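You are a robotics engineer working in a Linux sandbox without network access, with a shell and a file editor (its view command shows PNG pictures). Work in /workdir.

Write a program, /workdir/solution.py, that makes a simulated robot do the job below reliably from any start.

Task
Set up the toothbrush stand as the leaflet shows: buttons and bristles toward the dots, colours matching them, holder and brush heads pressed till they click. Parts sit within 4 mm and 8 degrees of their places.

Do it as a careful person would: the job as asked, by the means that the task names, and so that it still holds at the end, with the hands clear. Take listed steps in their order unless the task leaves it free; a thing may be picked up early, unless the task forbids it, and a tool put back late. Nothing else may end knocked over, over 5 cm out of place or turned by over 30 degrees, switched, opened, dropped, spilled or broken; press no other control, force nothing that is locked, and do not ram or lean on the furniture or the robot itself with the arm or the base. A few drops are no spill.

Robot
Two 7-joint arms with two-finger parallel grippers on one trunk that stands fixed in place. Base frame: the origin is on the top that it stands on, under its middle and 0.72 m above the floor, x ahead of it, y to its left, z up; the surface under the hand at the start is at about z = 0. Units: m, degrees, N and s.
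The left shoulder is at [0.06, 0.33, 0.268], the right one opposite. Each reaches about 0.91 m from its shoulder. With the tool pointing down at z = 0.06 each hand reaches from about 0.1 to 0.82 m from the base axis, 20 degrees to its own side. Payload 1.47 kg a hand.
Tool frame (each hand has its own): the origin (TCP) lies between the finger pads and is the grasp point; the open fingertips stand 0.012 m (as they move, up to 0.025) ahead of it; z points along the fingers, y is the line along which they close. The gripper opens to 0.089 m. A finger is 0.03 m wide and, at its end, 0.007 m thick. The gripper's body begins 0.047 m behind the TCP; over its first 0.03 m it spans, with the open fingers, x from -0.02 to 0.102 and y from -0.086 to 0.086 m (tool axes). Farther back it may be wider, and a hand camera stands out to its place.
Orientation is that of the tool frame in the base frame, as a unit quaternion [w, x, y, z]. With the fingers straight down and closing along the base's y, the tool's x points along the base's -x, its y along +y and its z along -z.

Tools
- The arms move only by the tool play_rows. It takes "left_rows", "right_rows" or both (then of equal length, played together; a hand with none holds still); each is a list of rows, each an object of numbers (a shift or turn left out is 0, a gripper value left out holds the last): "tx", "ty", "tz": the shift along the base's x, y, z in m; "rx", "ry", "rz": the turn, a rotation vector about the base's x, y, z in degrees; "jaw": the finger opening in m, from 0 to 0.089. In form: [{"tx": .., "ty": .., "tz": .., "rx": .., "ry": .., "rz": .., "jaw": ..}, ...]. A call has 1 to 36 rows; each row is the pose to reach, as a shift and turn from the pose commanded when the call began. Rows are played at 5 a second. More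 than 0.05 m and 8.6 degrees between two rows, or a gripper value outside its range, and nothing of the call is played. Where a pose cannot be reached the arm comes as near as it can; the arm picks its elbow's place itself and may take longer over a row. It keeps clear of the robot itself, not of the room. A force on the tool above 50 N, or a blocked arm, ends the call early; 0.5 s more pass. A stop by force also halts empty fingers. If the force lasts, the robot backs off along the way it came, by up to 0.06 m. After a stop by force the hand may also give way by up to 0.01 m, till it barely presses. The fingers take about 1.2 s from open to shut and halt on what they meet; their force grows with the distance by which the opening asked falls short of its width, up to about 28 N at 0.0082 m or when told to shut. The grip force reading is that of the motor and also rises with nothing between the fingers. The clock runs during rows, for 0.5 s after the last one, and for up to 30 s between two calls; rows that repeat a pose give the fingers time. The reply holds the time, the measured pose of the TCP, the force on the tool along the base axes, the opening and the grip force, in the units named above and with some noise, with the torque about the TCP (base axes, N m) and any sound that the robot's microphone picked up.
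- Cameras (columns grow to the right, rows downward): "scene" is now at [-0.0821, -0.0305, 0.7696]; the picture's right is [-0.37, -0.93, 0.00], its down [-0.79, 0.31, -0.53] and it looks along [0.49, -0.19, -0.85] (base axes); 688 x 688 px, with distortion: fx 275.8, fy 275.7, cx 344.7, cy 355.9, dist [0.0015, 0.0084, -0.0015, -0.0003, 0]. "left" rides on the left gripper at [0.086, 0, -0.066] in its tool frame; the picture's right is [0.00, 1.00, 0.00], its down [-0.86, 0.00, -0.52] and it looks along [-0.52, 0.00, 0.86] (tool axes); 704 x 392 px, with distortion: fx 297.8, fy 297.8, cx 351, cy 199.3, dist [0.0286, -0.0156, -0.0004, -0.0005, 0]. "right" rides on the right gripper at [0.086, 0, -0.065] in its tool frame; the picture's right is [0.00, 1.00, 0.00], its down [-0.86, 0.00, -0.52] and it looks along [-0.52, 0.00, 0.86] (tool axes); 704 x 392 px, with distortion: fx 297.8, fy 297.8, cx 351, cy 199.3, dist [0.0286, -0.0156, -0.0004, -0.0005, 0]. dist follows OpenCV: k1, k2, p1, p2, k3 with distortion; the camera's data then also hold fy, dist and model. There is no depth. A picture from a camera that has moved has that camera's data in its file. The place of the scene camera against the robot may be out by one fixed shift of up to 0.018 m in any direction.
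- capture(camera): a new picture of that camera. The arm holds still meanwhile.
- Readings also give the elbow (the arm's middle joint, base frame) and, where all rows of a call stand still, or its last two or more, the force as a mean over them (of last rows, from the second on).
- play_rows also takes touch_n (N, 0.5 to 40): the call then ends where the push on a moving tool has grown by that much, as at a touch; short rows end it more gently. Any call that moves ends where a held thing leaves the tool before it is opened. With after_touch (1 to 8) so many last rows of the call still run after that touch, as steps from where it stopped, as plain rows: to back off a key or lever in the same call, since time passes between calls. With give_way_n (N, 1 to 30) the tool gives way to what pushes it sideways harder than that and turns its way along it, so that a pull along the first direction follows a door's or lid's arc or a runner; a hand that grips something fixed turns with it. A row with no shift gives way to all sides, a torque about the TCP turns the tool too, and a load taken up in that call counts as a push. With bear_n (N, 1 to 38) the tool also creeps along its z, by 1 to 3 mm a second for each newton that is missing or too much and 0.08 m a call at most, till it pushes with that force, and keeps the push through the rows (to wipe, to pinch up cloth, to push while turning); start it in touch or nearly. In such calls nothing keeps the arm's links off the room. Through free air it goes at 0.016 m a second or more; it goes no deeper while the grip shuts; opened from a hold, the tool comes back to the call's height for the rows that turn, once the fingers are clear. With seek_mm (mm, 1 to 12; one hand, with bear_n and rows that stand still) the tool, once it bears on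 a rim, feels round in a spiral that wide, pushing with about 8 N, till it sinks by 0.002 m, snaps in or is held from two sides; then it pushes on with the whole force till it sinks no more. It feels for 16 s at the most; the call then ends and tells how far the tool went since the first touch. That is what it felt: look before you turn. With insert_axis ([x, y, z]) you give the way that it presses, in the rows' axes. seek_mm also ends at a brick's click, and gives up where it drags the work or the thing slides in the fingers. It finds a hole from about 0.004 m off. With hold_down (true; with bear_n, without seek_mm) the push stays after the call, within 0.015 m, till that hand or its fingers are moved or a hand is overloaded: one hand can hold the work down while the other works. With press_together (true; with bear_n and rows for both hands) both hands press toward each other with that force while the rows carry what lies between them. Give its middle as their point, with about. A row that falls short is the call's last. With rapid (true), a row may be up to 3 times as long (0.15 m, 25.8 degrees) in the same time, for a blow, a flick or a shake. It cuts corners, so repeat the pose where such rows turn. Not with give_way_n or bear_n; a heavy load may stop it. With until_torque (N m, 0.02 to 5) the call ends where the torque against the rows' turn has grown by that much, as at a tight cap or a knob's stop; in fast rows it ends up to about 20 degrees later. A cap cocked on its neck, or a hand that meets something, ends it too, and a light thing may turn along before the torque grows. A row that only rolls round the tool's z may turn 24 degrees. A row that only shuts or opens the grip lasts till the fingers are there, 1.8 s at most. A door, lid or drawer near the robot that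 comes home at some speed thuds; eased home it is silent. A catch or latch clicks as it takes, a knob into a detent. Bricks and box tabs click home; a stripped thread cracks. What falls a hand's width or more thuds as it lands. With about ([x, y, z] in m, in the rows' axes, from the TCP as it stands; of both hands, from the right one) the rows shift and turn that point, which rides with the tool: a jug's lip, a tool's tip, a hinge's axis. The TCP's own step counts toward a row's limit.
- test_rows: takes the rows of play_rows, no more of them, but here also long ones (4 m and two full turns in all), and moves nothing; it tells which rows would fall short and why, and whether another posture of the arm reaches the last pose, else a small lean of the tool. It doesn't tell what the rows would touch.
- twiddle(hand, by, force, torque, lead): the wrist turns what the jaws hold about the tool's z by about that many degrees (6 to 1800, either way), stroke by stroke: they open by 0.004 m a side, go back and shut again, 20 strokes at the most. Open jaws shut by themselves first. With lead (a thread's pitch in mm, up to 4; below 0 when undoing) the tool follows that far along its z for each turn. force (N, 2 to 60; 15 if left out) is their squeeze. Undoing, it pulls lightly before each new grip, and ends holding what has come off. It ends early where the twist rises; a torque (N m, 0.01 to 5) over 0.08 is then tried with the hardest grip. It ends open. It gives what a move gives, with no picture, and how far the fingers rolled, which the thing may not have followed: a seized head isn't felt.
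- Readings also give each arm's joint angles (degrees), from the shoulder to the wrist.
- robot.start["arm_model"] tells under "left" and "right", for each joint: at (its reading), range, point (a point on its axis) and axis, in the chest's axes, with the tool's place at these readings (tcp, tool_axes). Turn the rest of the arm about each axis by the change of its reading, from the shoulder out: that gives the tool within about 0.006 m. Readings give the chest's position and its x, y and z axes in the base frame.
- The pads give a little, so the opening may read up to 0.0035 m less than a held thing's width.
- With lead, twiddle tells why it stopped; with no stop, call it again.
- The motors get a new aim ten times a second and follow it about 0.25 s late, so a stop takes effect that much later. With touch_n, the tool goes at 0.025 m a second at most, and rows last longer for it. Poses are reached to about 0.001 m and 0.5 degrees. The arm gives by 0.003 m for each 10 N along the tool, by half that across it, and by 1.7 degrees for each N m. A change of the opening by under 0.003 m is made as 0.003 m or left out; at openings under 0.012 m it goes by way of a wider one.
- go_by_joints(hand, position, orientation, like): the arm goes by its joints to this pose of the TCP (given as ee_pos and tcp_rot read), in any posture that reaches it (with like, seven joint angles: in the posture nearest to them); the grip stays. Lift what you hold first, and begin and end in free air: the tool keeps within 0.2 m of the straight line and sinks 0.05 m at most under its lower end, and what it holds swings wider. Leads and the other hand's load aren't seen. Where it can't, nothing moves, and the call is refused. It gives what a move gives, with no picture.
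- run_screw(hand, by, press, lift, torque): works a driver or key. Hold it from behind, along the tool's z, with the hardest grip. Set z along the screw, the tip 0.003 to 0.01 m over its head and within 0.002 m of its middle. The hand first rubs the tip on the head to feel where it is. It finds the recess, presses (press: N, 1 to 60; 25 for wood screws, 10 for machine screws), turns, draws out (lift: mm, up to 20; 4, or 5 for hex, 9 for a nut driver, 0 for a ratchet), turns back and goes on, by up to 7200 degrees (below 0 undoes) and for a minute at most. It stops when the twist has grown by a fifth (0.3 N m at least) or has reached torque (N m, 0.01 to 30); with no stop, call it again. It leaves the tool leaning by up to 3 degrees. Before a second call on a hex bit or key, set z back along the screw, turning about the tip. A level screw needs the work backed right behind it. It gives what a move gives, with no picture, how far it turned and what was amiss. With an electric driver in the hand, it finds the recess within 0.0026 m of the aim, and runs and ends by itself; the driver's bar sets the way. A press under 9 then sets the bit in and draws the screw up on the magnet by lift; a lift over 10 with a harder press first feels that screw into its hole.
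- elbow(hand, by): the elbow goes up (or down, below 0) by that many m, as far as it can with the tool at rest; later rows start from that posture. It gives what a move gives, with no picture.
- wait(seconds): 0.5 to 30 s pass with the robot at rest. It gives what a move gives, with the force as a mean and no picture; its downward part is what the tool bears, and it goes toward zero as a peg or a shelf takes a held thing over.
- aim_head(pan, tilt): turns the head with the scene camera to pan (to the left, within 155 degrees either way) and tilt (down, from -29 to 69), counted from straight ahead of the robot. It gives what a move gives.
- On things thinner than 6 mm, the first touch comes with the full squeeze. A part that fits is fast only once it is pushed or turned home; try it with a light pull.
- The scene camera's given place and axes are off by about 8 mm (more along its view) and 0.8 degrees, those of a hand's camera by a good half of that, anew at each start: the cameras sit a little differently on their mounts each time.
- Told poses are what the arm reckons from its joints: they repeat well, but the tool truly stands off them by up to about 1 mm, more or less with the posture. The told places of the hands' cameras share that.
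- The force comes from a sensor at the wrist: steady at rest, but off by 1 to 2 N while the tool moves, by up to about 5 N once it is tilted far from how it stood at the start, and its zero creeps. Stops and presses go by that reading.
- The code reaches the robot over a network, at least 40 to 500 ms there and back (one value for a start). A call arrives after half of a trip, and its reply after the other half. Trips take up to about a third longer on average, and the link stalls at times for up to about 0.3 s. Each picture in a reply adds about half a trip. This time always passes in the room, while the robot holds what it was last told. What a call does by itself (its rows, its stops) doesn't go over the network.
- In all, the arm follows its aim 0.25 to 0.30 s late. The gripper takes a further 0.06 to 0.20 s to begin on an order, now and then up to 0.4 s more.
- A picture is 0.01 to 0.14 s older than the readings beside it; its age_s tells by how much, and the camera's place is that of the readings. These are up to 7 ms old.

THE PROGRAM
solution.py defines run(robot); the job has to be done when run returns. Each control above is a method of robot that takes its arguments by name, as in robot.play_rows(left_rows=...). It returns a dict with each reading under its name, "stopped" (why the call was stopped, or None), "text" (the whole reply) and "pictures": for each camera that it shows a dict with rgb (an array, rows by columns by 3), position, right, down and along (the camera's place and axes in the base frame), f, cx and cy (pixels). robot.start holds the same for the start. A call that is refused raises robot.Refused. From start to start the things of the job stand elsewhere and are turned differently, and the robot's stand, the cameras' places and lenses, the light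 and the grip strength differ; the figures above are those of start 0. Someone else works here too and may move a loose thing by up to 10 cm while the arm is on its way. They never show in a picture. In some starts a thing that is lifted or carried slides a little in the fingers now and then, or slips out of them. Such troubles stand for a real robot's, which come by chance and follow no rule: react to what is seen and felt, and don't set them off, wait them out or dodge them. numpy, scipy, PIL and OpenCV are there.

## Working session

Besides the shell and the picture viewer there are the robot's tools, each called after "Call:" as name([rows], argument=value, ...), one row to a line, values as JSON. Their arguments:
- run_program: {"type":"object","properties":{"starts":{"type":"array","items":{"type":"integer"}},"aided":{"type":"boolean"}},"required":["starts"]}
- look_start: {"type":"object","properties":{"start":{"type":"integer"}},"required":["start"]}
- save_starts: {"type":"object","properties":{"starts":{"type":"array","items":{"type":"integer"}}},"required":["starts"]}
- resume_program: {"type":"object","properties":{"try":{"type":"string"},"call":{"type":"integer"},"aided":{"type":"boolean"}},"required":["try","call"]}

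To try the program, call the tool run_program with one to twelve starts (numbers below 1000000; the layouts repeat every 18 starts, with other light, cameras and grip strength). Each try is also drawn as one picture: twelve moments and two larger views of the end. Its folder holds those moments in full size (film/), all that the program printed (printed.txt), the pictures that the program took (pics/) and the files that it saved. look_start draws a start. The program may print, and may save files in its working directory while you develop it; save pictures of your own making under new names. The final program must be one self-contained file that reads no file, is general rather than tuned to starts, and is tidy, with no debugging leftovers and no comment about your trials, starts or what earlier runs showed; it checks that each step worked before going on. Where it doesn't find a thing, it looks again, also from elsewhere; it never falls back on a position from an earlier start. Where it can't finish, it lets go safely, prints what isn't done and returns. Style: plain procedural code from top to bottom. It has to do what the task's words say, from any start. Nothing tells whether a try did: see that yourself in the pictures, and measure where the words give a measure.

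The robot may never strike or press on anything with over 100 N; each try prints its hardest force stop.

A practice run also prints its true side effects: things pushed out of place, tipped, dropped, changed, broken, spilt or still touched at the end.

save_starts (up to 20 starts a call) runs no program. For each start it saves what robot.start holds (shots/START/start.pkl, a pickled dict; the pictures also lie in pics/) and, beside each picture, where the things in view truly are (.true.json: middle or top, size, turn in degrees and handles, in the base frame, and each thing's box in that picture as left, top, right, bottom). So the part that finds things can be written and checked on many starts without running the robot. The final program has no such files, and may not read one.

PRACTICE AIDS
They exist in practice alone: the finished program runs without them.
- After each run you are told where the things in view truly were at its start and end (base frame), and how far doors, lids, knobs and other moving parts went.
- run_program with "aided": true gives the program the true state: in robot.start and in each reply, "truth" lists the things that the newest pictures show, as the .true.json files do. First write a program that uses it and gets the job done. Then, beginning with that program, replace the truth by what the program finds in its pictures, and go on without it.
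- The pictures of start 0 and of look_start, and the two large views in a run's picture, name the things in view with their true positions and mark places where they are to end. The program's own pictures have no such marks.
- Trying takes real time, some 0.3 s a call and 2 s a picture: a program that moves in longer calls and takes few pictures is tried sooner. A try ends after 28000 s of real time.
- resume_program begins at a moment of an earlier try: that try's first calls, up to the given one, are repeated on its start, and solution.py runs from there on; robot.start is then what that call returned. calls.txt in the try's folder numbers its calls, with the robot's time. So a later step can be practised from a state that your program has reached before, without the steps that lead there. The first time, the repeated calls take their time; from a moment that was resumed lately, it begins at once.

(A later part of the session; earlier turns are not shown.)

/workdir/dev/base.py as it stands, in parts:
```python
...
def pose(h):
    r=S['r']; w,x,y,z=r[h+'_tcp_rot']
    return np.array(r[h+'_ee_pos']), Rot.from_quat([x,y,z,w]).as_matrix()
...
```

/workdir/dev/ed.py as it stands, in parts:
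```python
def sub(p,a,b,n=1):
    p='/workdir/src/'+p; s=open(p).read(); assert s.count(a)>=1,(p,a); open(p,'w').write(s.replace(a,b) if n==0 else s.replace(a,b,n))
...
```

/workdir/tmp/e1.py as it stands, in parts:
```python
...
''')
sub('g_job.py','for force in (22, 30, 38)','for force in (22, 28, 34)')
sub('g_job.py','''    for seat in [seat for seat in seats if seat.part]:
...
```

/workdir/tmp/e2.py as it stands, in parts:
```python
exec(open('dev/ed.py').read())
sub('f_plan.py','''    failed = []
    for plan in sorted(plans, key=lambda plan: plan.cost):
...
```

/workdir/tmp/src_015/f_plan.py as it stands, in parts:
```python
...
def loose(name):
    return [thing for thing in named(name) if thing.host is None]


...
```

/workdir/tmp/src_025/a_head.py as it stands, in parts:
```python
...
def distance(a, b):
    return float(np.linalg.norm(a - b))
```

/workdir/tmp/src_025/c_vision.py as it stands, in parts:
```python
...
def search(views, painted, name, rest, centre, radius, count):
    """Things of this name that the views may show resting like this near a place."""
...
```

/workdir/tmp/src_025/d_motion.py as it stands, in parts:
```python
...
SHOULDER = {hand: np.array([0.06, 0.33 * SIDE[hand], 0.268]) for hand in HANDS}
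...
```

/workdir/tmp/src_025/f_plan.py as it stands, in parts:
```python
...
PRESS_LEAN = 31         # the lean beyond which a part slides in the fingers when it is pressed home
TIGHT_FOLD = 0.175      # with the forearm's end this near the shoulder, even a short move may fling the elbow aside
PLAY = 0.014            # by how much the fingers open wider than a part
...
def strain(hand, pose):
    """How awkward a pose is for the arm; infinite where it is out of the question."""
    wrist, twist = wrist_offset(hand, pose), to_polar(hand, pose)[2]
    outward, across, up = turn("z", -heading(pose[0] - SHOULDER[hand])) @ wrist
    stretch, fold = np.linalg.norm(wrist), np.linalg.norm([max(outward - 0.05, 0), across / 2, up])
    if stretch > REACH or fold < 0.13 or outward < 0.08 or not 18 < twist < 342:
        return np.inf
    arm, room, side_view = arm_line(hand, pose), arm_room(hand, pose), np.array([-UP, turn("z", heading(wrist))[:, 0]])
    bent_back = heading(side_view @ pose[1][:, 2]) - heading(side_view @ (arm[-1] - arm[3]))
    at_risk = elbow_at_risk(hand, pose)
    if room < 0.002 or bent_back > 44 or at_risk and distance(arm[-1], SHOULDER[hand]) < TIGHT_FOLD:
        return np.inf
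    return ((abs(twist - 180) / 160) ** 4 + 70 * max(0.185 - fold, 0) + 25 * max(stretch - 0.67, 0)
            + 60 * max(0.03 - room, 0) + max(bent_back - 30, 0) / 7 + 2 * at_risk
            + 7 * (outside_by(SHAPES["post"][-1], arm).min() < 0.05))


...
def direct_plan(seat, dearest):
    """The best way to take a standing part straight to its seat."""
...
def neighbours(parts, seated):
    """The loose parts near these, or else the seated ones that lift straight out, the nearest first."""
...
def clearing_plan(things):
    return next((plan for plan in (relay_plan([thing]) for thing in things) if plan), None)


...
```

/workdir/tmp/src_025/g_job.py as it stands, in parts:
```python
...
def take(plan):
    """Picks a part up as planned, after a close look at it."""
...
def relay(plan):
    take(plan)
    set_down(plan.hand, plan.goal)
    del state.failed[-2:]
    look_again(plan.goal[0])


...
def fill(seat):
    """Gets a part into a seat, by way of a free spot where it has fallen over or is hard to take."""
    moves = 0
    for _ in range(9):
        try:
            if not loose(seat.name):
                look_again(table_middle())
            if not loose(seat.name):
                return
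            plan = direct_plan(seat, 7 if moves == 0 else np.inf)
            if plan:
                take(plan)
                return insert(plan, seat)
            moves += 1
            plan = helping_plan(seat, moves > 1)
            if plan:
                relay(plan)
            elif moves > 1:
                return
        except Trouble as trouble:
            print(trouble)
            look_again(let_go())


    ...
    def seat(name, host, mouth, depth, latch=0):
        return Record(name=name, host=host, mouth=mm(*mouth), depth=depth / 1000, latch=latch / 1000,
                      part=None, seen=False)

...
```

```bash
cd /workdir; for r in 017_start10 020_start28 022_start82 021_start64; do echo == $r; awk '/PLAN timer/{p=1} /GRIP timer/{p=0} p' runs/$r/log.txt | grep -E "PLAN|touch_n|look|JOINTS|\]  $" | awk '/PLAN/{print; n=1; next} n&&/look/{print last; n=0; want=1; next} {last=$0} want&&/touch_n/{print; want=0}' | sed -E "s/'left hand out of reach, approached as far as the arm can'//; s/F \[[^]]*\]//" | cut -c1-190; done; sed -n 213,243p runs/021_start64/log.txt | cut -c1-200
```

```text
== 017_start10
[176 278s] PLAN timer 198 left w23 cost3.6 pick[ 11  29   8 188  36] place[ 32 -24  10 187  36]
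[181 291s]   l n9  [156.3 383.9 116.1]  jaw 36.5/0.0 [-34 -32  -7 166   2  81   8]  
[184 294s]   l n10 {'touch_n': 5} [156.2 382.8 102.5]  jaw 36.5/0.1   {: "row 4 (row 4: the arm would meet the robot's body; short by 0.005 m and 0.0 degrees)"}
[201 315s] PLAN timer 209 left w23 cost4.4 pick[ 11  28   8 190  24] place[ 32 -24  10 187  24]
[204 323s]   l n8  [152.7 379.5 115.7]  jaw 36.9/0.0 [-39 -51   3 174   6  81   7]  
[207 325s]   l n10 {'touch_n': 5} [152.9 379.6 108.4]  jaw 36.9/0.0   {: "row 3 (row 3: the arm would meet the robot's body; short by 0.006 m and 0.0 degrees)"}
[226 346s] PLAN timer 194 left w23 cost4.8 pick[ 11  31   8 191  48] place[ 33 -23  10 195  48]
[229 356s]   l n10  [158.1 387.9 114.8]  jaw 36.9/0.0 [-43 -16  -7 159   8  84   8]  
[232 359s]   l n10 {'touch_n': 5} [158.4 387.2  98.3]  jaw 36.9/0.0   {: "row 5 (row 5: the arm would meet the robot's body; short by 0.006 m and 0.0 degrees)"}
[252 379s] PLAN timer 202 left w23 cost5.1 pick[ 12  30   8 186  48] place[ 33 -23  10 195  48]
[255 388s]   l n10  [159.7 386.6 115.4]  jaw 36.5/0.0 [-37 -15  -2 158   4  85   4]  
[258 392s]   l n10 {'touch_n': 5} [159.9 385.9  77.6]  jaw 36.5/0.1   
== 020_start28
[181 282s] PLAN timer 291 left w23 cost3.4 pick[ 11  28   8 188  30] place[ 32 -24  10 187  30]
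[186 296s]   l n8  [154.8 381.1 116.5]  jaw 36.6/0.0 [-34 -41  -4 170   2  80   9]  
[189 299s]   l n10 {'touch_n': 5} [154.7 381.2 105. ]  jaw 36.6/0.1   {: "row 4 (row 4: the arm would meet the robot's body; short by 0.007 m and 0.0 degrees)"}
[217 320s] PLAN timer 204 left w23 cost4.8 pick[ 11  31   8 191  48] place[ 33 -23  10 195  48]
[220 331s]   l n10  [158.1 388.7 114.8]  jaw 36.6/0.0 [-45 -16  -4 159   8  84   8]  
[223 334s]   l n10 {'touch_n': 5} [158.3 387.8  98.5]  jaw 36.6/0.1   {: "row 5 (row 5: the arm would meet the robot's body; short by 0.006 m and 0.0 degrees)"}
[251 360s] PLAN timer 188 left w23 cost4.9 pick[ 12  30   8 186  48] place[ 33 -23  10 205  48]
[254 370s]   l n10  [159.3 387.4 115. ]  jaw 36.3/0.1 [-38 -14  -2 158   4  84   4]  
[257 374s]   l n10 {'touch_n': 5} [159.7 386.8  78. ]  jaw 36.3/0.0   
[319 489s] PLAN timer 62 left w16 cost7.3 rough pick[ 27  16   3 301 -54] place[ 31  50   5 249  36]
[325 506s]   l n11  [317.7 405.4  62.4]  jaw 30.3/0.0 [ -7   3  26 156 -54  66 160]  
[328 510s]   l n9 {'touch_n': 5} [318.2 404.9  28.1]  jaw 30.3/0.1   
[347 538s] PLAN [] 0 None
[347 538s] PLAN [] 0 None
[349 538s] PLAN timer 62 left w16 cost11.3 rough pick[ 27  16   3 301 -54] place[ 31  50   5 227  36]
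[353 551s]   l n11  [315.8 405.8  62.5]  jaw 29.6/0.1 [-21   4  40 156 -55  66 161]  
[356 555s]   l n9 {'touch_n': 5} [316.4 405.6  29. ]  jaw 29.6/0.0   
[374 581s] PLAN [] 0 None
[374 581s] PLAN [] 0 None
[376 581s] PLAN timer 62 left w16 cost15.4 rough pick[ 27  16   3 301 -54] place[ 32  49   5 206  36]
[380 595s]   l n11  [316.2 405.9  62.7]  jaw 29.6/0.0 [-21   3  40 156 -55  66 161]  
[383 599s]   l n9 {'touch_n': 5} [316.6 405.2  28. ]  jaw 29.6/0.0   
[401 626s] PLAN [] 0 None
[401 626s] PLAN [] 0 None
[403 626s] PLAN timer 62 left w16 cost19.7 rough pick[ 27  16   3 301 -54] place[ 30  44   5 101  36]
[407 639s]   l n11  [316.5 405.6  62.2]  jaw 30.3/0.1 [-22   4  40 156 -56  66 161]  
[410 643s]   l n9 {'touch_n': 5} [317.1 404.9  28.3]  jaw 30.3/0.1   
[430 670s] PLAN tube 18 left w11 cost0.2 pick[ 30 -58  11 261   0] place[ 34 -16  14 242   0]
[436 681s]   l n5  [223.3  73.4 149.2]  jaw 24.8/0.2 [ 52 -27   6 156   3  51  78]  
[439 685s]   l n10 {'touch_n': 5} [223.9  72.8 110.7]  jaw 24.8/0.1   
[469 730s] PLAN [] 0 None
[469 730s] PLAN [] 0 None
[469 730s] PLAN [] 0 None
[471 730s] PLAN timer 627 left w23 cost5.0 pick[ 27  14   3 257   6] place[ 30  43   3 239   6]
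[476 751s]   l n6  [317.8 394.3  61.4]  jaw 37.4/0.0 [-16 -20  -1 169  11  32  70]  
[479 755s]   l n9 {'touch_n': 5} [318.4 394.4  27.9]  jaw 37.4/0.1   
[508 794s] PLAN timer 129 left w23 cost6.3 pick[ 29  42   3 286 -54] place[ 30  48   7 186  36]
[514 810s]   l n11  [278.3 527.7  62.1]  jaw 36.6/0.1 [-48  -1  39 161 -70  58 158]  
[517 813s]   l n9 {'touch_n': 5} [278.3 527.7  28.5]  jaw 36.6/0.1   
[548 860s] PLAN timer 308 left w23 cost0.7 pick[ 29  47   8 100   0] place[ 32 -24  10  84   0]
[552 866s]   l n5  [255.6 541.1 111.4]  jaw 36.3/0.1 [-43 -26  -4 162  -2  43 -79]  
[555 870s]   l n9 {'touch_n': 5} [255.1 540.9  77.1]  jaw 36.3/0.1   
== 022_start82
[184 293s] PLAN timer 240 left w23 cost3.6 pick[ 11  29   8 191  36] place[ 32 -24  10 187  36]
[189 308s]   l n9  [155.8 383.9 116.3]  jaw 36.7/0.0 [-40 -32  -4 166   5  81  10]  
[192 311s]   l n10 {'touch_n': 5} [155.  382.9 104. ]  jaw 36.7/0.0   {: "row 4 (row 4: the arm would meet the robot's body; short by 0.006 m and 0.0 degrees)"}
[214 337s] PLAN timer 201 left w23 cost4.7 pick[ 11  28   8 193  24] place[ 32 -24  10 199  24]
[217 348s]   l n8  [153.1 379.9 116.4]  jaw 36.7/0.1 [-39 -53  -2 175   4  81  13]  
[220 351s]   l n10 {'touch_n': 5} [152.7 378.8 109.5]  jaw 36.7/0.1   {: "row 3 (row 3: the arm would meet the robot's body; short by 0.007 m and 0.0 degrees)"}
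[248 376s] PLAN timer 156 left w23 cost4.8 pick[ 11  31   8 189  48] place[ 33 -23  10 195  48]
[251 388s]   l n10  [158.5 388.5 115.3]  jaw 36.3/0.0 [-38 -16  -8 159   6  84   7]  
[254 391s]   l n10 {'touch_n': 5} [158.3 387.3  96.4]  jaw 36.3/0.0   {: "row 5 (row 5: the arm would meet the robot's body; short by 0.004 m and 0.0 degrees)"}
[295 413s] PLAN timer 141 None
[302 428s] PLAN timer 69 None
[331 428s] PLAN timer 765 left w23 cost8.4 pick[ 11  30   8 191  36] place[ 50  46   8 199  36]
[334 454s]   l n9  [155.7 383.9 116.6]  jaw 36.3/0.0 [-41 -32  -2 167   6  81   9]  
[337 458s]   l n10 {'touch_n': 5} [155.2 382.8 104.3]  jaw 36.3/0.0   {: "row 4 (row 4: the arm would meet the robot's body; short by 0.006 m and 0.0 degrees)"}
[381 483s] PLAN timer 389 None
[389 503s] PLAN timer 81 None
[416 503s] PLAN timer 765 None
[416 503s] PLAN [] 0 None
[419 503s] PLAN timer 83 None
[419 503s] PLAN [] 0 None
[421 503s] PLAN tumbler 913 left w57 cost0.6 pick[ 23  21   8 190   0] place[ 50  46   8 180   0]
[424 544s]   l n6  [270.8 413.  111.6]  jaw 70.4/0.0 [-23 -43   2 173   1  50   8]  
[444 572s] PLAN timer 429 left w23 cost3.2 pick[ 11  29   8 185  30] place[ 32 -24  10 176  30]
[447 589s]   l n8  [154.5 381.9 116.9]  jaw 36.3/0.0 [-38 -41   4 170   5  81   2]  
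[450 593s]   l n10 {'touch_n': 5} [153.6 381.   79.9]  jaw 36.3/0.0   
[477 622s] PLAN timer 467 left w23 cost4.8 pick[ 11  28   8 173  24] place[ 32 -24  10 165  24]
[480 634s]   l n8  [152.8 379.1 115.9]  jaw 36.7/0.0 [-28 -52   8 174   2  81 -11]  
[483 637s]   l n10 {'touch_n': 5} [151.9 378.9 109.8]  jaw 36.7/0.1   {: "row 3 (row 3: the arm would meet the robot's body; short by 0.007 m and 0.0 degrees)"}
[523 663s] PLAN timer 467 left w23 cost8.1 pick[ 11  28   8 180  30] place[ 32 -24  10 209  30]
[526 679s]   l n8  [155.5 379.2 116. ]  jaw 36.3/0.2 [-34 -40   6 170   3  81  -3]  
[529 683s]   l n10 {'touch_n': 5} [155.  378.1  79.6]  jaw 36.3/0.1   
== 021_start64
[190 335s] PLAN timer 312 left w23 cost3.6 pick[ 11  30   8 192  36] place[ 32 -24  10 197  36]
[195 351s]   l n9  [155.4 384.7 116.2]  jaw 36.7/0.0 [-42 -33  -4 167   6  81  11]  
[198 355s]   l n10 {'touch_n': 5} [155.3 383.6 105.5]  jaw 36.7/0.0   {: "row 4 (row 4: the arm would meet the robot's body; short by 0.007 m and 0.0 degrees)"}
[217 383s] PLAN timer 268 left w23 cost4.1 pick[ 11  29   8 187  30] place[ 32 -24  10 187  30]
[220 392s]   l n8  [155.  382.8 116.4]  jaw 37.3/0.2 [-35 -40  -2 170   3  80   7]  
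[223 396s]   l n10 {'touch_n': 5} [155.1 382.1 103. ]  jaw 37.3/0.1   {: "row 4 (row 4: the arm would meet the robot's body; short by 0.006 m and 0.0 degrees)"}
[250 419s] PLAN timer 206 left w23 cost4.8 pick[ 11  31   8 190  48] place[ 33 -23  10 195  48]
[253 433s]   l n10  [157.9 388.4 115.7]  jaw 36.7/0.1 [-41 -16  -7 159   7  84   8]  
[256 437s]   l n10 {'touch_n': 5} [158.3 388.   97.4]  jaw 36.7/0.1   {: "row 5 (row 5: the arm would meet the robot's body; short by 0.005 m and 0.0 degrees)"}
[297 467s] PLAN timer 190 left w23 cost5.7 pick[ 12  30   8 185  48] place[ 33 -23  10 205  48]
[300 485s]   l n10  [159.5 387.3 115.1]  jaw 36.7/0.1 [-42 -14   4 158   5  85   2]  
[303 490s]   l n10 {'touch_n': 5} [159.8 386.8  78.4]  jaw 36.7/0.1   
[190 335s] PLAN timer 312 left w23 cost3.6 pick[ 11  30   8 192  36] place[ 32 -24  10 197  36]
[190 335s] TAKE timer [154. 382.   0.] y-1.6 t0.0
[192 344s]   l n14  [352.  427.6 232.6] F [0.2, 0.0, -0.5] jaw 36.7/0.1 [-11 -33  -6 146  -4  67 -21]  
[193 347s]   l n9  [253.2 531.9 183.6] F [0.4, 0.1, -0.6] jaw 36.7/0.1 [-36 -37 -10 156  -7  60  18]  
[194 348s]   l n1 JOINTS [253.6 531.7 184. ] F [0.2, 0.1, -0.5] jaw 36.7/0.3 [-44 -37  -2 156  -2  60  14]  
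[195 351s]   l n9  [155.4 384.7 116.2] F [0.4, -0.1, 0.1] jaw 36.7/0.0 [-42 -33  -4 167   6  81  11]  
[196 351s]   look left
[196 351s]     fit timer s0.90 d[-0.8  0.4  0.4] r[ 0.  0. -0.] at [153.9 381.    0.1] y-1.6 t0.0
[197 353s]   l n3  [155.8 383.8 116.1] F [0.4, 0.0, -0.2] jaw 36.7/0.1   
[198 355s]   l n10 {'touch_n': 5} [155.3 383.6 105.5] F [0.6, -0.3, 0.2] jaw 36.7/0.0   {'left hand out of reach, approached as far as the arm can': "row 4 (row 4: the arm would meet the robot's body;
[198 355s] TROUBLE in take : the fingers did not get down to the timer
[198 355s] RECOVER
[199 356s]   l n2  [155.3 383.6 105.5] F [0.6, -0.1, -0.2] jaw 50.8/0.1   
[200 359s]   l n8  [155.  383.8 165.3] F [0.7, -0.2, -0.2] jaw 50.8/0.1 [-41 -40  -4 162   6  93  13]  
[202 364s]   l n16 {'touch_n': 5} [216.1 418.9 165.1] F [0.2, -0.5, -0.2] jaw 50.8/0.0   
[202 364s] GOTCLEAR
[202 364s] TROUBLE in travel : there is no free way for the left hand
[204 367s]   l n10  [295.3 482.5 226.9] F [0.3, 0.1, -0.8] jaw 88.7/0.1 [-37 -39   3 151   2  68  14]  
[205 369s]   l n6  [212.3 451.4 226.9] F [0.3, 0.2, -0.7] jaw 88.4/0.1 [-37 -82   2 171  -1  76  13]  
[206 369s]   look left
[208 374s]   l n16  [325.1 421.2 227.2] F [0.3, 0.3, -0.4] jaw 88.7/0.0 [-11 -39  -7 150  -5  68 -55]  
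[209 376s]   l n7  [222.3 327.3 227. ] F [0.5, 0.3, -0.5] jaw 88.7/0.1 [-10 -86  -5 170   6  86 -51]  
[210 376s]   look left
[211 376s] TROUBLE in travel : there is no free way for the left hand
[213 381s]   l n12  [314.2 449.4 226.7] F [0.5, -0.2, -0.5] jaw 88.4/0.0 [-23 -38  -2 150  -1  68 -20]  
[214 383s]   l n6  [242.8 391.1 227.2] F [0.3, 0.3, -0.4] jaw 88.7/0.1 [-23 -82  -1 171   4  77 -19]  
[215 383s]   look left
[215 383s]     fit base s0.97 d[-0.2 -0.4 -0. ] r[-0.  0.  0.] at [385.5 278.5   0.4] y-134.3 t0.1
[215 383s]   review: missing []
[215 383s] LOOKED missing []
[217 383s] PLAN timer 268 left w23 cost4.1 pick[ 11  29   8 187  30] place[ 32 -24  10 187  30]
```

```bash
cd /workdir; cat > tmp/t62.py <<'E'
import glob,re
R=[]
for f in sorted(glob.glob('runs/0[12]*_start*/log.txt')):
    if f[5:8]<'017': continue
    L=open(f).read().split('\n'); last=None
    for i,l in enumerate(L):
        m=re.search(r'PLAN ([a-z ]+) \d+ (left|right) w(\d+) cost([\d.]+) (rough )?pick\[(.*?)\] place',l)
        if m: last=m
        if ' TAKE ' in l and last:
            p=list(map(int,last[6].split())); res='?'; j=''; z=''
            xy=re.search(r'\[\s*(\S+)\s+(\S+)',l[l.index('TAKE'):]); sy=330 if last[2]=='left' else -330
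            r=((float(xy[1])-60)**2+(float(xy[2])-sy)**2)**.5
            body=False
            for l2 in L[i+1:]:
                if "robot's body" in l2 and 'test' not in l2: body=True; z=re.search(r'\[[^\]]*?(\S+)\s*\] F',l2[8:])[1]
                mj=re.search(r'jaw \S+ \[(.*?)\]',l2)
                if mj and res=='?' and not j.endswith('.'): j=' '.join(mj[1].split())
                if 'look' in l2: j+='.'
                if 'GRIP' in l2: res='ok'; break
                if 'TROUBLE' in l2: res='BODY z'+z if body else 'other'; break
            if (r<150 or res.startswith('BODY')) and res!='other': R.append((round(r),last[2][0],int(f.split('start')[1].split('/')[0])%18,last[1],p[2],p[3],p[4],res,j))
seen=set()
for x in sorted(R):
    k=(x[2],x[3],x[5],x[6],x[7][:4])
    if k not in seen: print(*x); seen.add(k)
E
python tmp/t62.py
```

```text
86 r 5 blue cover 3 178 30 ok 52 -32 15 174 9 67 -5..
86 r 5 blue cover 3 182 30 ok 68 -31 4 174 1 67 -4..
86 r 5 blue cover 3 183 24 ok 68 -42 6 179 3 67 -6..
86 r 5 blue cover 4 183 36 BODY z106.2 60 -36 15 170 5 81 -9
90 r 12 blue cover 3 176 24 ok 35 -41 7 178 7 66 0..
91 r 12 blue cover 3 175 24 ok 36 -41 5 178 6 66 1..
91 r 12 blue cover 3 181 24 ok 42 -41 7 178 4 66 -4..
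91 r 12 blue cover 3 193 30 BODY z105.2 56 -42 11 172 -1 78 -16
91 r 12 blue cover 4 181 36 BODY z109.2 36 -35 12 169 5 81 -6
91 r 12 blue cover 4 182 36 BODY z107.4 36 -34 14 169 5 81 -7
91 r 12 blue cover 4 187 36 BODY z108.6 53 -35 5 169 -3 81 -8
104 l 7 tube 8 170 48 ok 62 -25 27 157 -1 92 -16..
104 l 7 tube 8 174 30 ok 58 -48 19 166 6 90 -18..
104 l 7 tube 8 175 36 ok 61 -39 17 163 4 91 -14..
107 l 10 timer 8 173 24 BODY z109.8 -28 -52 8 174 2 81 -11.
107 l 10 timer 8 180 30 ok -34 -40 6 170 3 81 -3..
107 l 10 timer 8 185 30 ok -38 -41 4 170 5 81 2..
107 l 10 timer 8 185 48 ok -42 -14 4 158 5 85 2..
107 l 10 timer 8 186 48 ok -37 -15 -2 158 4 85 4..
107 l 10 timer 8 187 30 BODY z103. -35 -40 -2 170 3 80 7.
107 l 10 timer 8 188 30 BODY z105. -34 -41 -4 170 2 80 9.
107 l 10 timer 8 189 48 BODY z96.4 -38 -16 -8 159 6 84 7.
107 l 10 timer 8 190 24 BODY z108.4 -39 -51 3 174 6 81 7.
107 l 10 timer 8 191 36 BODY z104. -40 -32 -4 166 5 81 10.
107 l 10 timer 8 191 48 BODY z98.3 -43 -16 -7 159 8 84 8.
107 l 10 timer 8 192 36 BODY z105.5 -42 -33 -4 167 6 81 11.
107 l 10 timer 8 193 24 BODY z109.5 -39 -53 -2 175 4 81 13.
108 l 10 timer 8 188 36 BODY z102.5 -34 -32 -7 166 2 81 8.
108 l 10 timer 8 190 48 BODY z97.4 -41 -16 -7 159 7 84 8.
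121 l 16 timer 8 193 24 ok 23 -47 2 172 7 78 10..
123 l 4 timer 8 181 24 ok 47 -45 6 171 4 78 -2..
124 l 4 timer 8 178 24 ok 40 -46 16 171 8 78 -11..
124 r 8 blue cover 4 330 -24 ok 136 -47 -29 180 -8 64 -140..
125 r 15 red ring 3 184 24 ok 38 -34 18 176 9 62 -12..
125 r 15 red ring 3 194 30 ok 62 -25 0 172 -8 63 -9..
125 r 15 red ring 3 195 30 ok 57 -26 8 172 -6 62 -13..
126 r 8 blue ring 3 163 30 ok 27 -26 4 172 12 63 10..
126 r 8 blue ring 3 179 24 ok 38 -33 7 176 5 61 -2..
126 r 15 red ring 3 178 24 ok 44 -33 5 176 4 61 -1..
127 l 11 timer 8 172 24 ok 28 -44 11 171 3 77 -13..
127 l 11 timer 8 174 24 ok 28 -44 10 171 3 77 -11..
127 l 11 timer 8 176 24 ok 32 -44 4 171 0 77 -6..
128 r 8 blue ring 3 183 24 ok 42 -32 7 175 3 61 -6..
132 l 16 holder 5 187 12 ok 100 -69 -45 181 -37 78 35..
136 l 1 holder 5 185 24 ok 34 -36 15 172 11 67 -3..
136 l 6 tube 11 140 12 ok 35 -71 3 175 -6 84 -41..
140 l 9 tumbler 8 188 24 ok 33 -41 2 169 5 75 6..
141 l 10 red cover 3 180 18 ok 30 -43 2 180 2 60 -1..
142 l 1 holder 5 190 24 ok 44 -34 5 172 8 65 6..
142 l 1 holder 5 193 12 BODY z77.3 37 -56 20 181 20 67 0.
147 l 7 yellow ring 3 197 24 ok -3 -28 2 173 10 58 11..
147 l 7 yellow ring 3 199 24 ok -11 -29 10 173 15 59 9..
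149 l 7 yellow ring 3 204 24 ok -7 -29 3 174 14 58 16..
150 l 9 timer 8 166 24 ok 28 -38 4 168 -4 73 -14..
150 l 9 timer 8 201 24 ok 11 -40 0 169 9 74 18..
```

```bash
cd /workdir; cat > tmp/e3.py <<'E'
exec(open('dev/ed.py').read())
sub('f_plan.py','''    return ((abs(twist - 180) / 160) ** 4''','''    askew = max(abs(twist - 180) - 3, 0) * (distance(pose[0][:2], SHOULDER[hand][:2]) < BY_PEDESTAL)
    return ((abs(twist - 180) / 160) ** 4 + min(askew / 3, 4)''')
sub('f_plan.py','''TIGHT_FOLD =''','''BY_PEDESTAL = 0.115     # this near its own pedestal, a hand gets down best if it is square to the arm
TIGHT_FOLD =''')
sub('g_job.py','''    moves = 0
    for _ in range(9):
''','''    moves = failures = 0
    for _ in range(11):
''')
sub('g_job.py','''                return
            plan = direct_plan(seat, 7''','''                return
            if failures == 3:
                failures, plan = 0, clearing_plan(neighbours(loose(seat.name), False))
                if plan:
                    relay(plan)
                    continue
            plan = direct_plan(seat, 7''')
sub('g_job.py','''            elif moves > 1:
                return
        except Trouble as trouble:
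            print(trouble)
''','''            elif moves > 1:
                return
        except Trouble as trouble:
            print(trouble)
            failures += 1
''')
sub('g_job.py','''    """Gets a part into a seat, by way of a free spot where it has fallen over or is hard to take."""''','''    """Gets a part into a seat, by way of a free spot where it has fallen over or is hard to take.
    After every third failure its nearest neighbour is moved away, which opens up other grasps."""''')
E
python tmp/e3.py; diff -r tmp/src_025 src; (timeout 500 python tmp/t57.py 021_start64 022_start82 020_start28 021_start61 020_start43 > tmp/o1.txt 2>&1 &
timeout 500 python tmp/t57.py 021_start66 022_start84 020_start48 021_start59 020_start41 > tmp/o2.txt 2>&1; wait); cat tmp/o1.txt tmp/o2.txt; cat dev/build.sh
```

```text
diff -r tmp/src_025/f_plan.py src/f_plan.py
29a30
> BY_PEDESTAL = 0.115     # this near its own pedestal, a hand gets down best if it is square to the arm
104c105,106
<     return ((abs(twist - 180) / 160) ** 4 + 70 * max(0.185 - fold, 0) + 25 * max(stretch - 0.67, 0)
---
>     askew = max(abs(twist - 180) - 3, 0) * (distance(pose[0][:2], SHOULDER[hand][:2]) < BY_PEDESTAL)
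>     return ((abs(twist - 180) / 160) ** 4 + min(askew / 3, 4) + 70 * max(0.185 - fold, 0) + 25 * max(stretch - 0.67, 0)
diff -r tmp/src_025/g_job.py src/g_job.py
217,219c217,220
<     """Gets a part into a seat, by way of a free spot where it has fallen over or is hard to take."""
<     moves = 0
<     for _ in range(9):
---
>     """Gets a part into a seat, by way of a free spot where it has fallen over or is hard to take.
>     After every third failure its nearest neighbour is moved away, which opens up other grasps."""
>     moves = failures = 0
>     for _ in range(11):
224a226,230
>             if failures == 3:
>                 failures, plan = 0, clearing_plan(neighbours(loose(seat.name), False))
>                 if plan:
>                     relay(plan)
>                     continue
236a243
>             failures += 1
021_start64 L 10 27s relay:handle l 1 [30 -44 11 166 0] | holder l 1 [22 -52 5 106 0]>0 sp0.15 | timer l 5 [11 29 8 187 30]>30 sp0.18 | tumbler l 0 [23 21 8 190 0]>0 sp0.16 | blue cover l 5 [46 -11 4 310 -24]>-24 sp0.44
022_start82 L 10 35s relay:handle l 1 [29 -43 11 166 0] | holder l 1 [22 -52 5 106 0]>0 sp0.15 | timer l 6 [11 30 8 191 36]>36 sp0.20 | tumbler l 0 [23 21 8 189 0]>0 sp0.16 | blue cover l 4 [46 -11 4 310 -24]>-24 sp0.44
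020_start28 L 10 39s relay:handle l 1 [30 -44 11 166 0] | holder l 1 [22 -52 5 106 0]>0 sp0.15 | timer l 5 [12 30 8 186 48]>48 sp0.25 | tumbler l 0 [23 21 8 186 0]>0 sp0.16 | blue cover l 4 [46 -11 4 310 -24]>-24 sp0.44
021_start61 L 7 24s room:tube l 11 [11 -72 8 170 48] | handle l 1 [20 -57 11 122 0]>0 sp0.15 | yellow ring l 3 [15 -9 3 204 24]>24 sp0.16
020_start43 L 7 24s room:tube l 11 [11 -73 8 170 48] | handle l 1 [20 -57 11 121 0]>0 sp0.15 | yellow ring l 3 [15 -9 3 197 24]>24 sp0.17
021_start66 L 12 30s room:blue cover r 7 [9 46 4 182 36] | yellow cover r 0 [25 55 3 169 0]>0 sp0.18
022_start84 L 12 36s room:blue cover r 7 [9 46 4 182 36] | yellow cover r 0 [25 55 3 170 0]>0 sp0.18
020_start48 L 12 40s room:blue cover r 6 [9 46 4 182 36] | yellow cover r 0 [25 55 3 170 0]>0 sp0.18
021_start59 L 5 42s room:blue cover r 7 [10 69 3 182 30] | room:yellow cover r 3 [27 -11 3 96 0] | purple ring r 5 [16 14 3 214 12]>12 sp0.13 | red cover r 1 [22 84 3 128 0]>0 sp0.15
020_start41 L 5 41s room:blue cover r 7 [10 67 3 178 30] | room:yellow cover r 2 [27 -11 3 97 0] | purple ring r 6 [16 14 3 32 -12]>-12 sp0.13 | red cover r 1 [22 84 3 129 0]>0 sp0.15
#!/bin/bash
# build.sh dev  -> solution.py with logging ; build.sh final -> clean solution.py
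cd /workdir; cat src/*.py > solution.py
[ "$1" = dev ] && cat dev/wrap.py >> solution.py
[ -n "$2" ] && cat $2 >> solution.py
python -c "import ast;ast.parse(open('solution.py').read())" && wc -l solution.py
```

```bash
cd /workdir; cat > dev/short.py <<'E'
_inspect0=inspect
def inspect(seats):
    if any(s.name=='timer' and s.part for s in seats): raise RuntimeError('short test ends')
    _inspect0(seats)
E
bash dev/build.sh dev dev/short.py
```

```text
2017 solution.py
```

Call:
run_program(starts=[154,82,136,118,64,138,133], aided=true)

```text
start 154: the program ran to its end; ended at 385 s after 244 calls; force stops 0; side effects: none; picture: runs/028_start154/film.png
truly, at the start (base frame, m): toothbrush base middle [0.385, 0.278, 0.013], turned -134.0 degrees; toothbrush handle middle [0.355, 0.078, 0.07], turned -125.0 degrees; colour ring middle [0.718, 0.317, 0.004], turned -175.0 degrees; bristle cover middle [0.508, 0.238, 0.013], turned -161.0 degrees; toothbrush handle middle [0.274, 0.126, 0.07], turned -148.0 degrees; colour ring middle [0.353, 0.429, 0.004], turned -119.0 degrees; bristle cover middle [0.321, 0.371, 0.013], turned -5.0 degrees; toothbrush handle middle [0.272, -0.045, 0.07], turned -153.0 degrees; colour ring middle [0.634, 0.344, 0.004], turned 0.0 degrees; bristle cover middle [0.524, 0.551, 0.013], turned 150.0 degrees; toothbrush handle middle [0.098, 0.033, 0.07], turned -126.0 degrees; colour ring middle [0.546, 0.452, 0.012], turned -90.0 degrees; bristle cover middle [0.214, 0.263, 0.013], turned 94.0 degrees; tooth tumbler middle [0.272, 0.413, 0.038], turned 141.0 degrees; mint paste tube middle [0.223, 0.073, 0.056], turned 24.0 degrees; toothbrush head middle [0.673, 0.491, 0.042], turned -145.0 degrees
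truly, at the end (base frame, m): toothbrush base middle [0.385, 0.278, 0.013], turned -134.0 degrees; toothbrush handle middle [0.355, 0.078, 0.07], turned -125.0 degrees; colour ring middle [0.718, 0.317, 0.004], turned -175.0 degrees; bristle cover middle [0.508, 0.238, 0.013], turned -161.0 degrees; toothbrush handle middle [0.39, 0.554, 0.07], turned 34.0 degrees; colour ring middle [0.353, 0.429, 0.004], turned -119.0 degrees; bristle cover middle [0.321, 0.371, 0.013], turned -5.0 degrees; toothbrush handle middle [0.272, -0.045, 0.07], turned -153.0 degrees; colour ring middle [0.634, 0.344, 0.004], turned 0.0 degrees; bristle cover middle [0.524, 0.551, 0.013], turned 150.0 degrees; toothbrush handle middle [0.098, 0.033, 0.07], turned -126.0 degrees; colour ring middle [0.546, 0.452, 0.012], turned -90.0 degrees; bristle cover middle [0.214, 0.263, 0.013], turned 94.0 degrees; tooth tumbler middle [0.272, 0.413, 0.038], turned 141.0 degrees; mint paste tube middle [0.388, 0.235, 0.082], turned 45.0 degrees; sand timer middle [0.353, 0.2, 0.058], turned 9.0 degrees
The work can't go on: short test ends
Not done: tumbler, handle, handle, handle, handle, blue ring, red ring, yellow ring, purple ring, head, head, head, head, blue cover, red cover, yellow cover, purple cover

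start 82: the program ran to its end; ended at 575 s after 359 calls; force stops 0; side effects: none; picture: runs/028_start82/film.png
truly, at the start (base frame, m): toothbrush base middle [0.385, 0.278, 0.013], turned -134.0 degrees; toothbrush handle middle [0.355, 0.078, 0.07], turned -125.0 degrees; colour ring middle [0.718, 0.317, 0.004], turned -175.0 degrees; bristle cover middle [0.508, 0.238, 0.013], turned -161.0 degrees; toothbrush handle middle [0.274, 0.126, 0.07], turned -148.0 degrees; colour ring middle [0.353, 0.429, 0.004], turned -119.0 degrees; bristle cover middle [0.321, 0.371, 0.013], turned -5.0 degrees; toothbrush handle middle [0.272, -0.045, 0.07], turned -153.0 degrees; colour ring middle [0.634, 0.344, 0.004], turned 0.0 degrees; bristle cover middle [0.524, 0.551, 0.013], turned 150.0 degrees; toothbrush handle middle [0.098, 0.033, 0.07], turned -126.0 degrees; colour ring middle [0.546, 0.452, 0.012], turned -90.0 degrees; bristle cover middle [0.214, 0.263, 0.013], turned 94.0 degrees; tooth tumbler middle [0.272, 0.413, 0.038], turned 141.0 degrees; mint paste tube middle [0.223, 0.073, 0.056], turned 24.0 degrees; toothbrush head middle [0.673, 0.491, 0.042], turned -145.0 degrees
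truly, at the end (base frame, m): toothbrush base middle [0.385, 0.278, 0.013], turned -134.0 degrees; toothbrush handle middle [0.355, 0.078, 0.07], turned -125.0 degrees; colour ring middle [0.718, 0.317, 0.004], turned -175.0 degrees; bristle cover middle [0.508, 0.238, 0.013], turned -161.0 degrees; toothbrush handle middle [0.391, 0.556, 0.07], turned 34.0 degrees; colour ring middle [0.353, 0.429, 0.004], turned -119.0 degrees; bristle cover middle [0.321, 0.371, 0.013], turned -5.0 degrees; toothbrush handle middle [0.272, -0.045, 0.07], turned -153.0 degrees; colour ring middle [0.634, 0.344, 0.004], turned 0.0 degrees; bristle cover middle [0.524, 0.551, 0.013], turned 150.0 degrees; toothbrush handle middle [0.098, 0.033, 0.07], turned -126.0 degrees; colour ring middle [0.546, 0.452, 0.012], turned -90.0 degrees; bristle cover middle [0.214, 0.263, 0.013], turned 94.0 degrees; tooth tumbler middle [0.406, 0.691, 0.038], turned 157.0 degrees; mint paste tube middle [0.388, 0.236, 0.082], turned 45.0 degrees; sand timer middle [0.354, 0.2, 0.058], turned 30.0 degrees
the fingers did not get down to the timer
the fingers did not get down to the timer
the fingers did not get down to the timer
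The work can't go on: short test ends
Not done: tumbler, handle, handle, handle, handle, blue ring, red ring, yellow ring, purple ring, head, head, head, head, blue cover, red cover, yellow cover, purple cover

start 136: the program ran to its end; ended at 496 s after 272 calls; force stops 0; side effects: none; picture: runs/028_start136/film.png
truly, at the start (base frame, m): toothbrush base middle [0.385, 0.278, 0.013], turned -134.0 degrees; toothbrush handle middle [0.355, 0.078, 0.07], turned -125.0 degrees; colour ring middle [0.718, 0.317, 0.004], turned -175.0 degrees; bristle cover middle [0.508, 0.238, 0.013], turned -161.0 degrees; toothbrush handle middle [0.274, 0.126, 0.07], turned -148.0 degrees; colour ring middle [0.353, 0.429, 0.004], turned -119.0 degrees; bristle cover middle [0.321, 0.371, 0.013], turned -5.0 degrees; toothbrush handle middle [0.272, -0.045, 0.07], turned -153.0 degrees; colour ring middle [0.634, 0.344, 0.004], turned 0.0 degrees; bristle cover middle [0.524, 0.551, 0.013], turned 150.0 degrees; toothbrush handle middle [0.098, 0.033, 0.07], turned -126.0 degrees; colour ring middle [0.546, 0.452, 0.012], turned -90.0 degrees; bristle cover middle [0.214, 0.263, 0.013], turned 94.0 degrees; tooth tumbler middle [0.272, 0.413, 0.038], turned 141.0 degrees; mint paste tube middle [0.223, 0.073, 0.056], turned 24.0 degrees; toothbrush head middle [0.673, 0.491, 0.042], turned -145.0 degrees
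truly, at the end (base frame, m): toothbrush base middle [0.385, 0.278, 0.013], turned -134.0 degrees; toothbrush handle middle [0.355, 0.078, 0.07], turned -125.0 degrees; colour ring middle [0.718, 0.317, 0.004], turned -175.0 degrees; bristle cover middle [0.508, 0.238, 0.013], turned -161.0 degrees; toothbrush handle middle [0.33, 0.554, 0.07], turned 39.0 degrees; colour ring middle [0.353, 0.429, 0.004], turned -119.0 degrees; bristle cover middle [0.321, 0.371, 0.013], turned -5.0 degrees; toothbrush handle middle [0.272, -0.045, 0.07], turned -153.0 degrees; colour ring middle [0.634, 0.344, 0.004], turned 0.0 degrees; bristle cover middle [0.524, 0.551, 0.013], turned 150.0 degrees; toothbrush handle middle [0.098, 0.033, 0.07], turned -126.0 degrees; colour ring middle [0.546, 0.452, 0.012], turned -90.0 degrees; bristle cover middle [0.214, 0.263, 0.013], turned 94.0 degrees; tooth tumbler middle [0.272, 0.413, 0.038], turned 141.0 degrees; mint paste tube middle [0.388, 0.235, 0.082], turned 46.0 degrees; sand timer middle [0.354, 0.2, 0.057], turned 16.0 degrees
the fingers did not get down to the timer
The work can't go on: short test ends
Not done: tumbler, handle, handle, handle, handle, blue ring, red ring, yellow ring, purple ring, head, head, head, head, blue cover, red cover, yellow cover, purple cover

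start 118: the program ran to its end; ended at 405 s after 270 calls; force stops 0; side effects: none; picture: runs/028_start118/film.png
truly, at the start (base frame, m): toothbrush base middle [0.385, 0.278, 0.013], turned -134.0 degrees; toothbrush handle middle [0.355, 0.078, 0.07], turned -125.0 degrees; colour ring middle [0.718, 0.317, 0.004], turned -175.0 degrees; bristle cover middle [0.508, 0.238, 0.013], turned -161.0 degrees; toothbrush handle middle [0.274, 0.126, 0.07], turned -148.0 degrees; colour ring middle [0.353, 0.429, 0.004], turned -119.0 degrees; bristle cover middle [0.321, 0.371, 0.013], turned -5.0 degrees; toothbrush handle middle [0.272, -0.045, 0.07], turned -153.0 degrees; colour ring middle [0.634, 0.344, 0.004], turned 0.0 degrees; bristle cover middle [0.524, 0.551, 0.013], turned 150.0 degrees; toothbrush handle middle [0.098, 0.033, 0.07], turned -126.0 degrees; colour ring middle [0.546, 0.452, 0.012], turned -90.0 degrees; bristle cover middle [0.214, 0.263, 0.013], turned 94.0 degrees; mint paste tube middle [0.223, 0.073, 0.056], turned 24.0 degrees; toothbrush head middle [0.673, 0.491, 0.042], turned -145.0 degrees; toothbrush head middle [0.628, 0.459, 0.042], turned -145.0 degrees
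truly, at the end (base frame, m): toothbrush base middle [0.385, 0.278, 0.013], turned -134.0 degrees; toothbrush handle middle [0.355, 0.078, 0.07], turned -125.0 degrees; colour ring middle [0.718, 0.317, 0.004], turned -175.0 degrees; bristle cover middle [0.508, 0.238, 0.013], turned -161.0 degrees; toothbrush handle middle [0.315, 0.556, 0.07], turned 42.0 degrees; colour ring middle [0.353, 0.429, 0.004], turned -119.0 degrees; bristle cover middle [0.321, 0.371, 0.013], turned -5.0 degrees; toothbrush handle middle [0.272, -0.045, 0.07], turned -153.0 degrees; colour ring middle [0.634, 0.344, 0.004], turned 0.0 degrees; bristle cover middle [0.524, 0.551, 0.013], turned 150.0 degrees; toothbrush handle middle [0.098, 0.033, 0.07], turned -126.0 degrees; colour ring middle [0.546, 0.452, 0.012], turned -90.0 degrees; bristle cover middle [0.214, 0.263, 0.013], turned 94.0 degrees; tooth tumbler middle [0.272, 0.413, 0.038], turned 141.0 degrees; mint paste tube middle [0.388, 0.236, 0.082], turned 45.0 degrees; sand timer middle [0.354, 0.2, 0.057], turned 21.0 degrees
the fingers did not get down to the timer
The work can't go on: short test ends
Not done: tumbler, handle, handle, handle, handle, blue ring, red ring, yellow ring, purple ring, head, head, head, head, blue cover, red cover, yellow cover, purple cover

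start 64: the program ran to its end; ended at 528 s after 297 calls; force stops 0; side effects: none; picture: runs/028_start64/film.png
truly, at the start (base frame, m): toothbrush base middle [0.385, 0.278, 0.013], turned -134.0 degrees; toothbrush handle middle [0.355, 0.078, 0.07], turned -125.0 degrees; colour ring middle [0.718, 0.317, 0.004], turned -175.0 degrees; bristle cover middle [0.508, 0.238, 0.013], turned -161.0 degrees; toothbrush handle middle [0.274, 0.126, 0.07], turned -148.0 degrees; colour ring middle [0.353, 0.429, 0.004], turned -119.0 degrees; bristle cover middle [0.321, 0.371, 0.013], turned -5.0 degrees; toothbrush handle middle [0.272, -0.045, 0.07], turned -153.0 degrees; colour ring middle [0.634, 0.344, 0.004], turned 0.0 degrees; bristle cover middle [0.524, 0.551, 0.013], turned 150.0 degrees; toothbrush handle middle [0.098, 0.033, 0.07], turned -126.0 degrees; colour ring middle [0.546, 0.452, 0.012], turned -90.0 degrees; bristle cover middle [0.214, 0.263, 0.013], turned 94.0 degrees; tooth tumbler middle [0.272, 0.413, 0.038], turned 141.0 degrees; mint paste tube middle [0.223, 0.073, 0.056], turned 24.0 degrees; toothbrush head middle [0.673, 0.491, 0.042], turned -145.0 degrees
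truly, at the end (base frame, m): toothbrush base middle [0.385, 0.278, 0.013], turned -134.0 degrees; toothbrush handle middle [0.355, 0.078, 0.07], turned -125.0 degrees; colour ring middle [0.718, 0.317, 0.004], turned -175.0 degrees; bristle cover middle [0.508, 0.238, 0.013], turned -161.0 degrees; toothbrush handle middle [0.39, 0.555, 0.07], turned 33.0 degrees; colour ring middle [0.353, 0.429, 0.004], turned -119.0 degrees; bristle cover middle [0.321, 0.371, 0.013], turned -5.0 degrees; toothbrush handle middle [0.272, -0.045, 0.07], turned -153.0 degrees; colour ring middle [0.634, 0.344, 0.004], turned 0.0 degrees; bristle cover middle [0.524, 0.551, 0.013], turned 150.0 degrees; toothbrush handle middle [0.098, 0.033, 0.07], turned -126.0 degrees; colour ring middle [0.546, 0.452, 0.012], turned -90.0 degrees; bristle cover middle [0.214, 0.263, 0.013], turned 94.0 degrees; tooth tumbler middle [0.272, 0.413, 0.038], turned 141.0 degrees; mint paste tube middle [0.388, 0.236, 0.082], turned 45.0 degrees; sand timer middle [0.354, 0.2, 0.057], turned 23.0 degrees
the fingers did not get down to the timer
the tube slipped out of the fingers
The work can't go on: short test ends
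Not done: tumbler, handle, handle, handle, handle, blue ring, red ring, yellow ring, purple ring, head, head, head, head, blue cover, red cover, yellow cover, purple cover

start 138: the program ran to its end; ended at 424 s after 261 calls; force stops 0; side effects: none; picture: runs/028_start138/film.png
truly, at the start (base frame, m): toothbrush base middle [0.262, -0.37, 0.013], turned -46.0 degrees; toothbrush handle middle [0.485, -0.368, 0.07], turned -66.0 degrees; colour ring middle [0.342, -0.263, 0.004], turned 123.0 degrees; bristle cover middle [0.124, -0.265, 0.013], turned 110.0 degrees; toothbrush handle middle [0.437, -0.439, 0.07], turned -69.0 degrees; colour ring middle [0.376, -0.082, 0.004], turned -51.0 degrees; bristle cover middle [0.44, -0.224, 0.013], turned -41.0 degrees; toothbrush handle middle [0.643, -0.387, 0.07], turned -66.0 degrees; colour ring middle [0.372, -0.324, 0.004], turned 124.0 degrees; bristle cover middle [0.204, -0.125, 0.013], turned 45.0 degrees; toothbrush handle middle [0.634, -0.509, 0.07], turned -23.0 degrees; colour ring middle [0.364, 0.095, 0.004], turned -78.0 degrees; bristle cover middle [0.279, -0.195, 0.013], turned 157.0 degrees; tooth tumbler middle [0.535, -0.468, 0.038], turned 21.0 degrees; mint paste tube middle [0.459, -0.302, 0.056], turned -72.0 degrees; sand timer middle [0.565, -0.312, 0.038], turned 133.0 degrees
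truly, at the end (base frame, m): toothbrush base middle [0.262, -0.37, 0.013], turned -46.0 degrees; toothbrush handle middle [0.485, -0.368, 0.07], turned -66.0 degrees; colour ring middle [0.342, -0.263, 0.004], turned 123.0 degrees; bristle cover middle [0.344, -0.618, 0.013], turned -16.0 degrees; toothbrush handle middle [0.437, -0.439, 0.07], turned -69.0 degrees; colour ring middle [0.376, -0.082, 0.004], turned -51.0 degrees; bristle cover middle [0.44, -0.224, 0.013], turned -41.0 degrees; toothbrush handle middle [0.643, -0.387, 0.07], turned -66.0 degrees; colour ring middle [0.372, -0.324, 0.004], turned 124.0 degrees; bristle cover middle [0.204, -0.125, 0.013], turned 45.0 degrees; toothbrush handle middle [0.634, -0.509, 0.07], turned -23.0 degrees; colour ring middle [0.364, 0.095, 0.004], turned -78.0 degrees; bristle cover middle [0.279, -0.195, 0.013], turned 157.0 degrees; tooth tumbler middle [0.535, -0.468, 0.038], turned 21.0 degrees; mint paste tube middle [0.304, -0.368, 0.082], turned -46.0 degrees; sand timer middle [0.339, -0.404, 0.058], turned 121.0 degrees
the right hand was stopped on its way
The work can't go on: short test ends
Not done: tumbler, handle, handle, handle, handle, blue ring, red ring, yellow ring, purple ring, head, head, head, head, blue cover, red cover, yellow cover, purple cover

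start 133: the program ran to its end; ended at 460 s after 256 calls; force stops 0; side effects: none; picture: runs/028_start133/film.png
truly, at the start (base frame, m): toothbrush base middle [0.371, 0.265, 0.013], turned -135.0 degrees; toothbrush handle middle [0.168, 0.165, 0.07], turned -114.0 degrees; colour ring middle [0.437, 0.564, 0.004], turned 148.0 degrees; bristle cover middle [0.684, 0.308, 0.013], turned 25.0 degrees; toothbrush handle middle [0.259, 0.048, 0.07], turned -112.0 degrees; colour ring middle [0.713, 0.432, 0.004], turned 117.0 degrees; bristle cover middle [0.394, 0.548, 0.013], turned 151.0 degrees; toothbrush handle middle [0.233, 0.13, 0.07], turned -129.0 degrees; colour ring middle [0.206, 0.308, 0.004], turned -158.0 degrees; bristle cover middle [0.727, 0.382, 0.013], turned -112.0 degrees; toothbrush handle middle [0.155, 0.079, 0.07], turned -121.0 degrees; colour ring middle [0.774, 0.484, 0.004], turned 23.0 degrees; bristle cover middle [0.399, 0.128, 0.013], turned -41.0 degrees; tooth tumbler middle [0.226, -0.08, 0.038], turned -41.0 degrees; mint paste tube middle [0.095, 0.231, 0.056], turned -174.0 degrees; sand timer middle [0.3, -0.031, 0.038], turned 77.0 degrees
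truly, at the end (base frame, m): toothbrush base middle [0.371, 0.265, 0.013], turned -135.0 degrees; toothbrush handle middle [0.168, 0.165, 0.07], turned -114.0 degrees; colour ring middle [0.437, 0.564, 0.004], turned 148.0 degrees; bristle cover middle [0.684, 0.308, 0.013], turned 25.0 degrees; toothbrush handle middle [0.259, 0.048, 0.07], turned -112.0 degrees; colour ring middle [0.713, 0.432, 0.004], turned 117.0 degrees; bristle cover middle [0.394, 0.548, 0.013], turned 151.0 degrees; toothbrush handle middle [0.233, 0.13, 0.07], turned -129.0 degrees; colour ring middle [0.206, 0.308, 0.004], turned -158.0 degrees; bristle cover middle [0.727, 0.382, 0.013], turned -112.0 degrees; toothbrush handle middle [0.155, 0.079, 0.07], turned -121.0 degrees; colour ring middle [0.774, 0.484, 0.004], turned 23.0 degrees; bristle cover middle [0.399, 0.128, 0.013], turned -41.0 degrees; tooth tumbler middle [0.226, -0.08, 0.038], turned -41.0 degrees; mint paste tube middle [0.373, 0.223, 0.082], turned 44.0 degrees; sand timer middle [0.339, 0.188, 0.058], turned 103.0 degrees
The work can't go on: short test ends
Not done: tumbler, handle, handle, handle, handle, blue ring, red ring, yellow ring, purple ring, head, head, head, head, blue cover, red cover, yellow cover, purple cover
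```

```bash
cd /workdir; bash dev/build.sh final; rm -rf tmp/src_029; cp -r src tmp/src_029; cp solution.py tmp/final_029.py; grep -n -i -E "start [0-9]|run [0-9]|layout|trial[^s:,\[]|debug|open\(|pickle|truth" solution.py | head; awk 'length>132' solution.py | wc -l; sed -n '/^def fill/,/^def leaflet_steps/p' solution.py
```

```text
1931 solution.py
527:TRIAL_TURNS = {"base": [0, 180], "holder": [0, 180], "handle": range(0, 360, 60), "head": range(0, 360, 90),
607:    turns = TRIAL_TURNS.get(name.split()[-1], [0]) if abs(rest[1][2, 2]) > 0.9 else [0, 180]
0
def fill(seat):
    """Gets a part into a seat, by way of a free spot where it has fallen over or is hard to take.
    After every third failure its nearest neighbour is moved away, which opens up other grasps."""
    moves = failures = 0
    for _ in range(11):
        try:
            if not loose(seat.name):
                look_again(table_middle())
            if not loose(seat.name):
                return
            if failures == 3:
                failures, plan = 0, clearing_plan(neighbours(loose(seat.name), False))
                if plan:
                    relay(plan)
                    continue
            plan = direct_plan(seat, 7 if moves == 0 else np.inf)
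            if plan:
                take(plan)
                return insert(plan, seat)
            moves += 1
            plan = helping_plan(seat, moves > 1)
            if plan:
                relay(plan)
            elif moves > 1:
                return
        except Trouble as trouble:
            print(trouble)
            failures += 1
            look_again(let_go())


def leaflet_steps():
```

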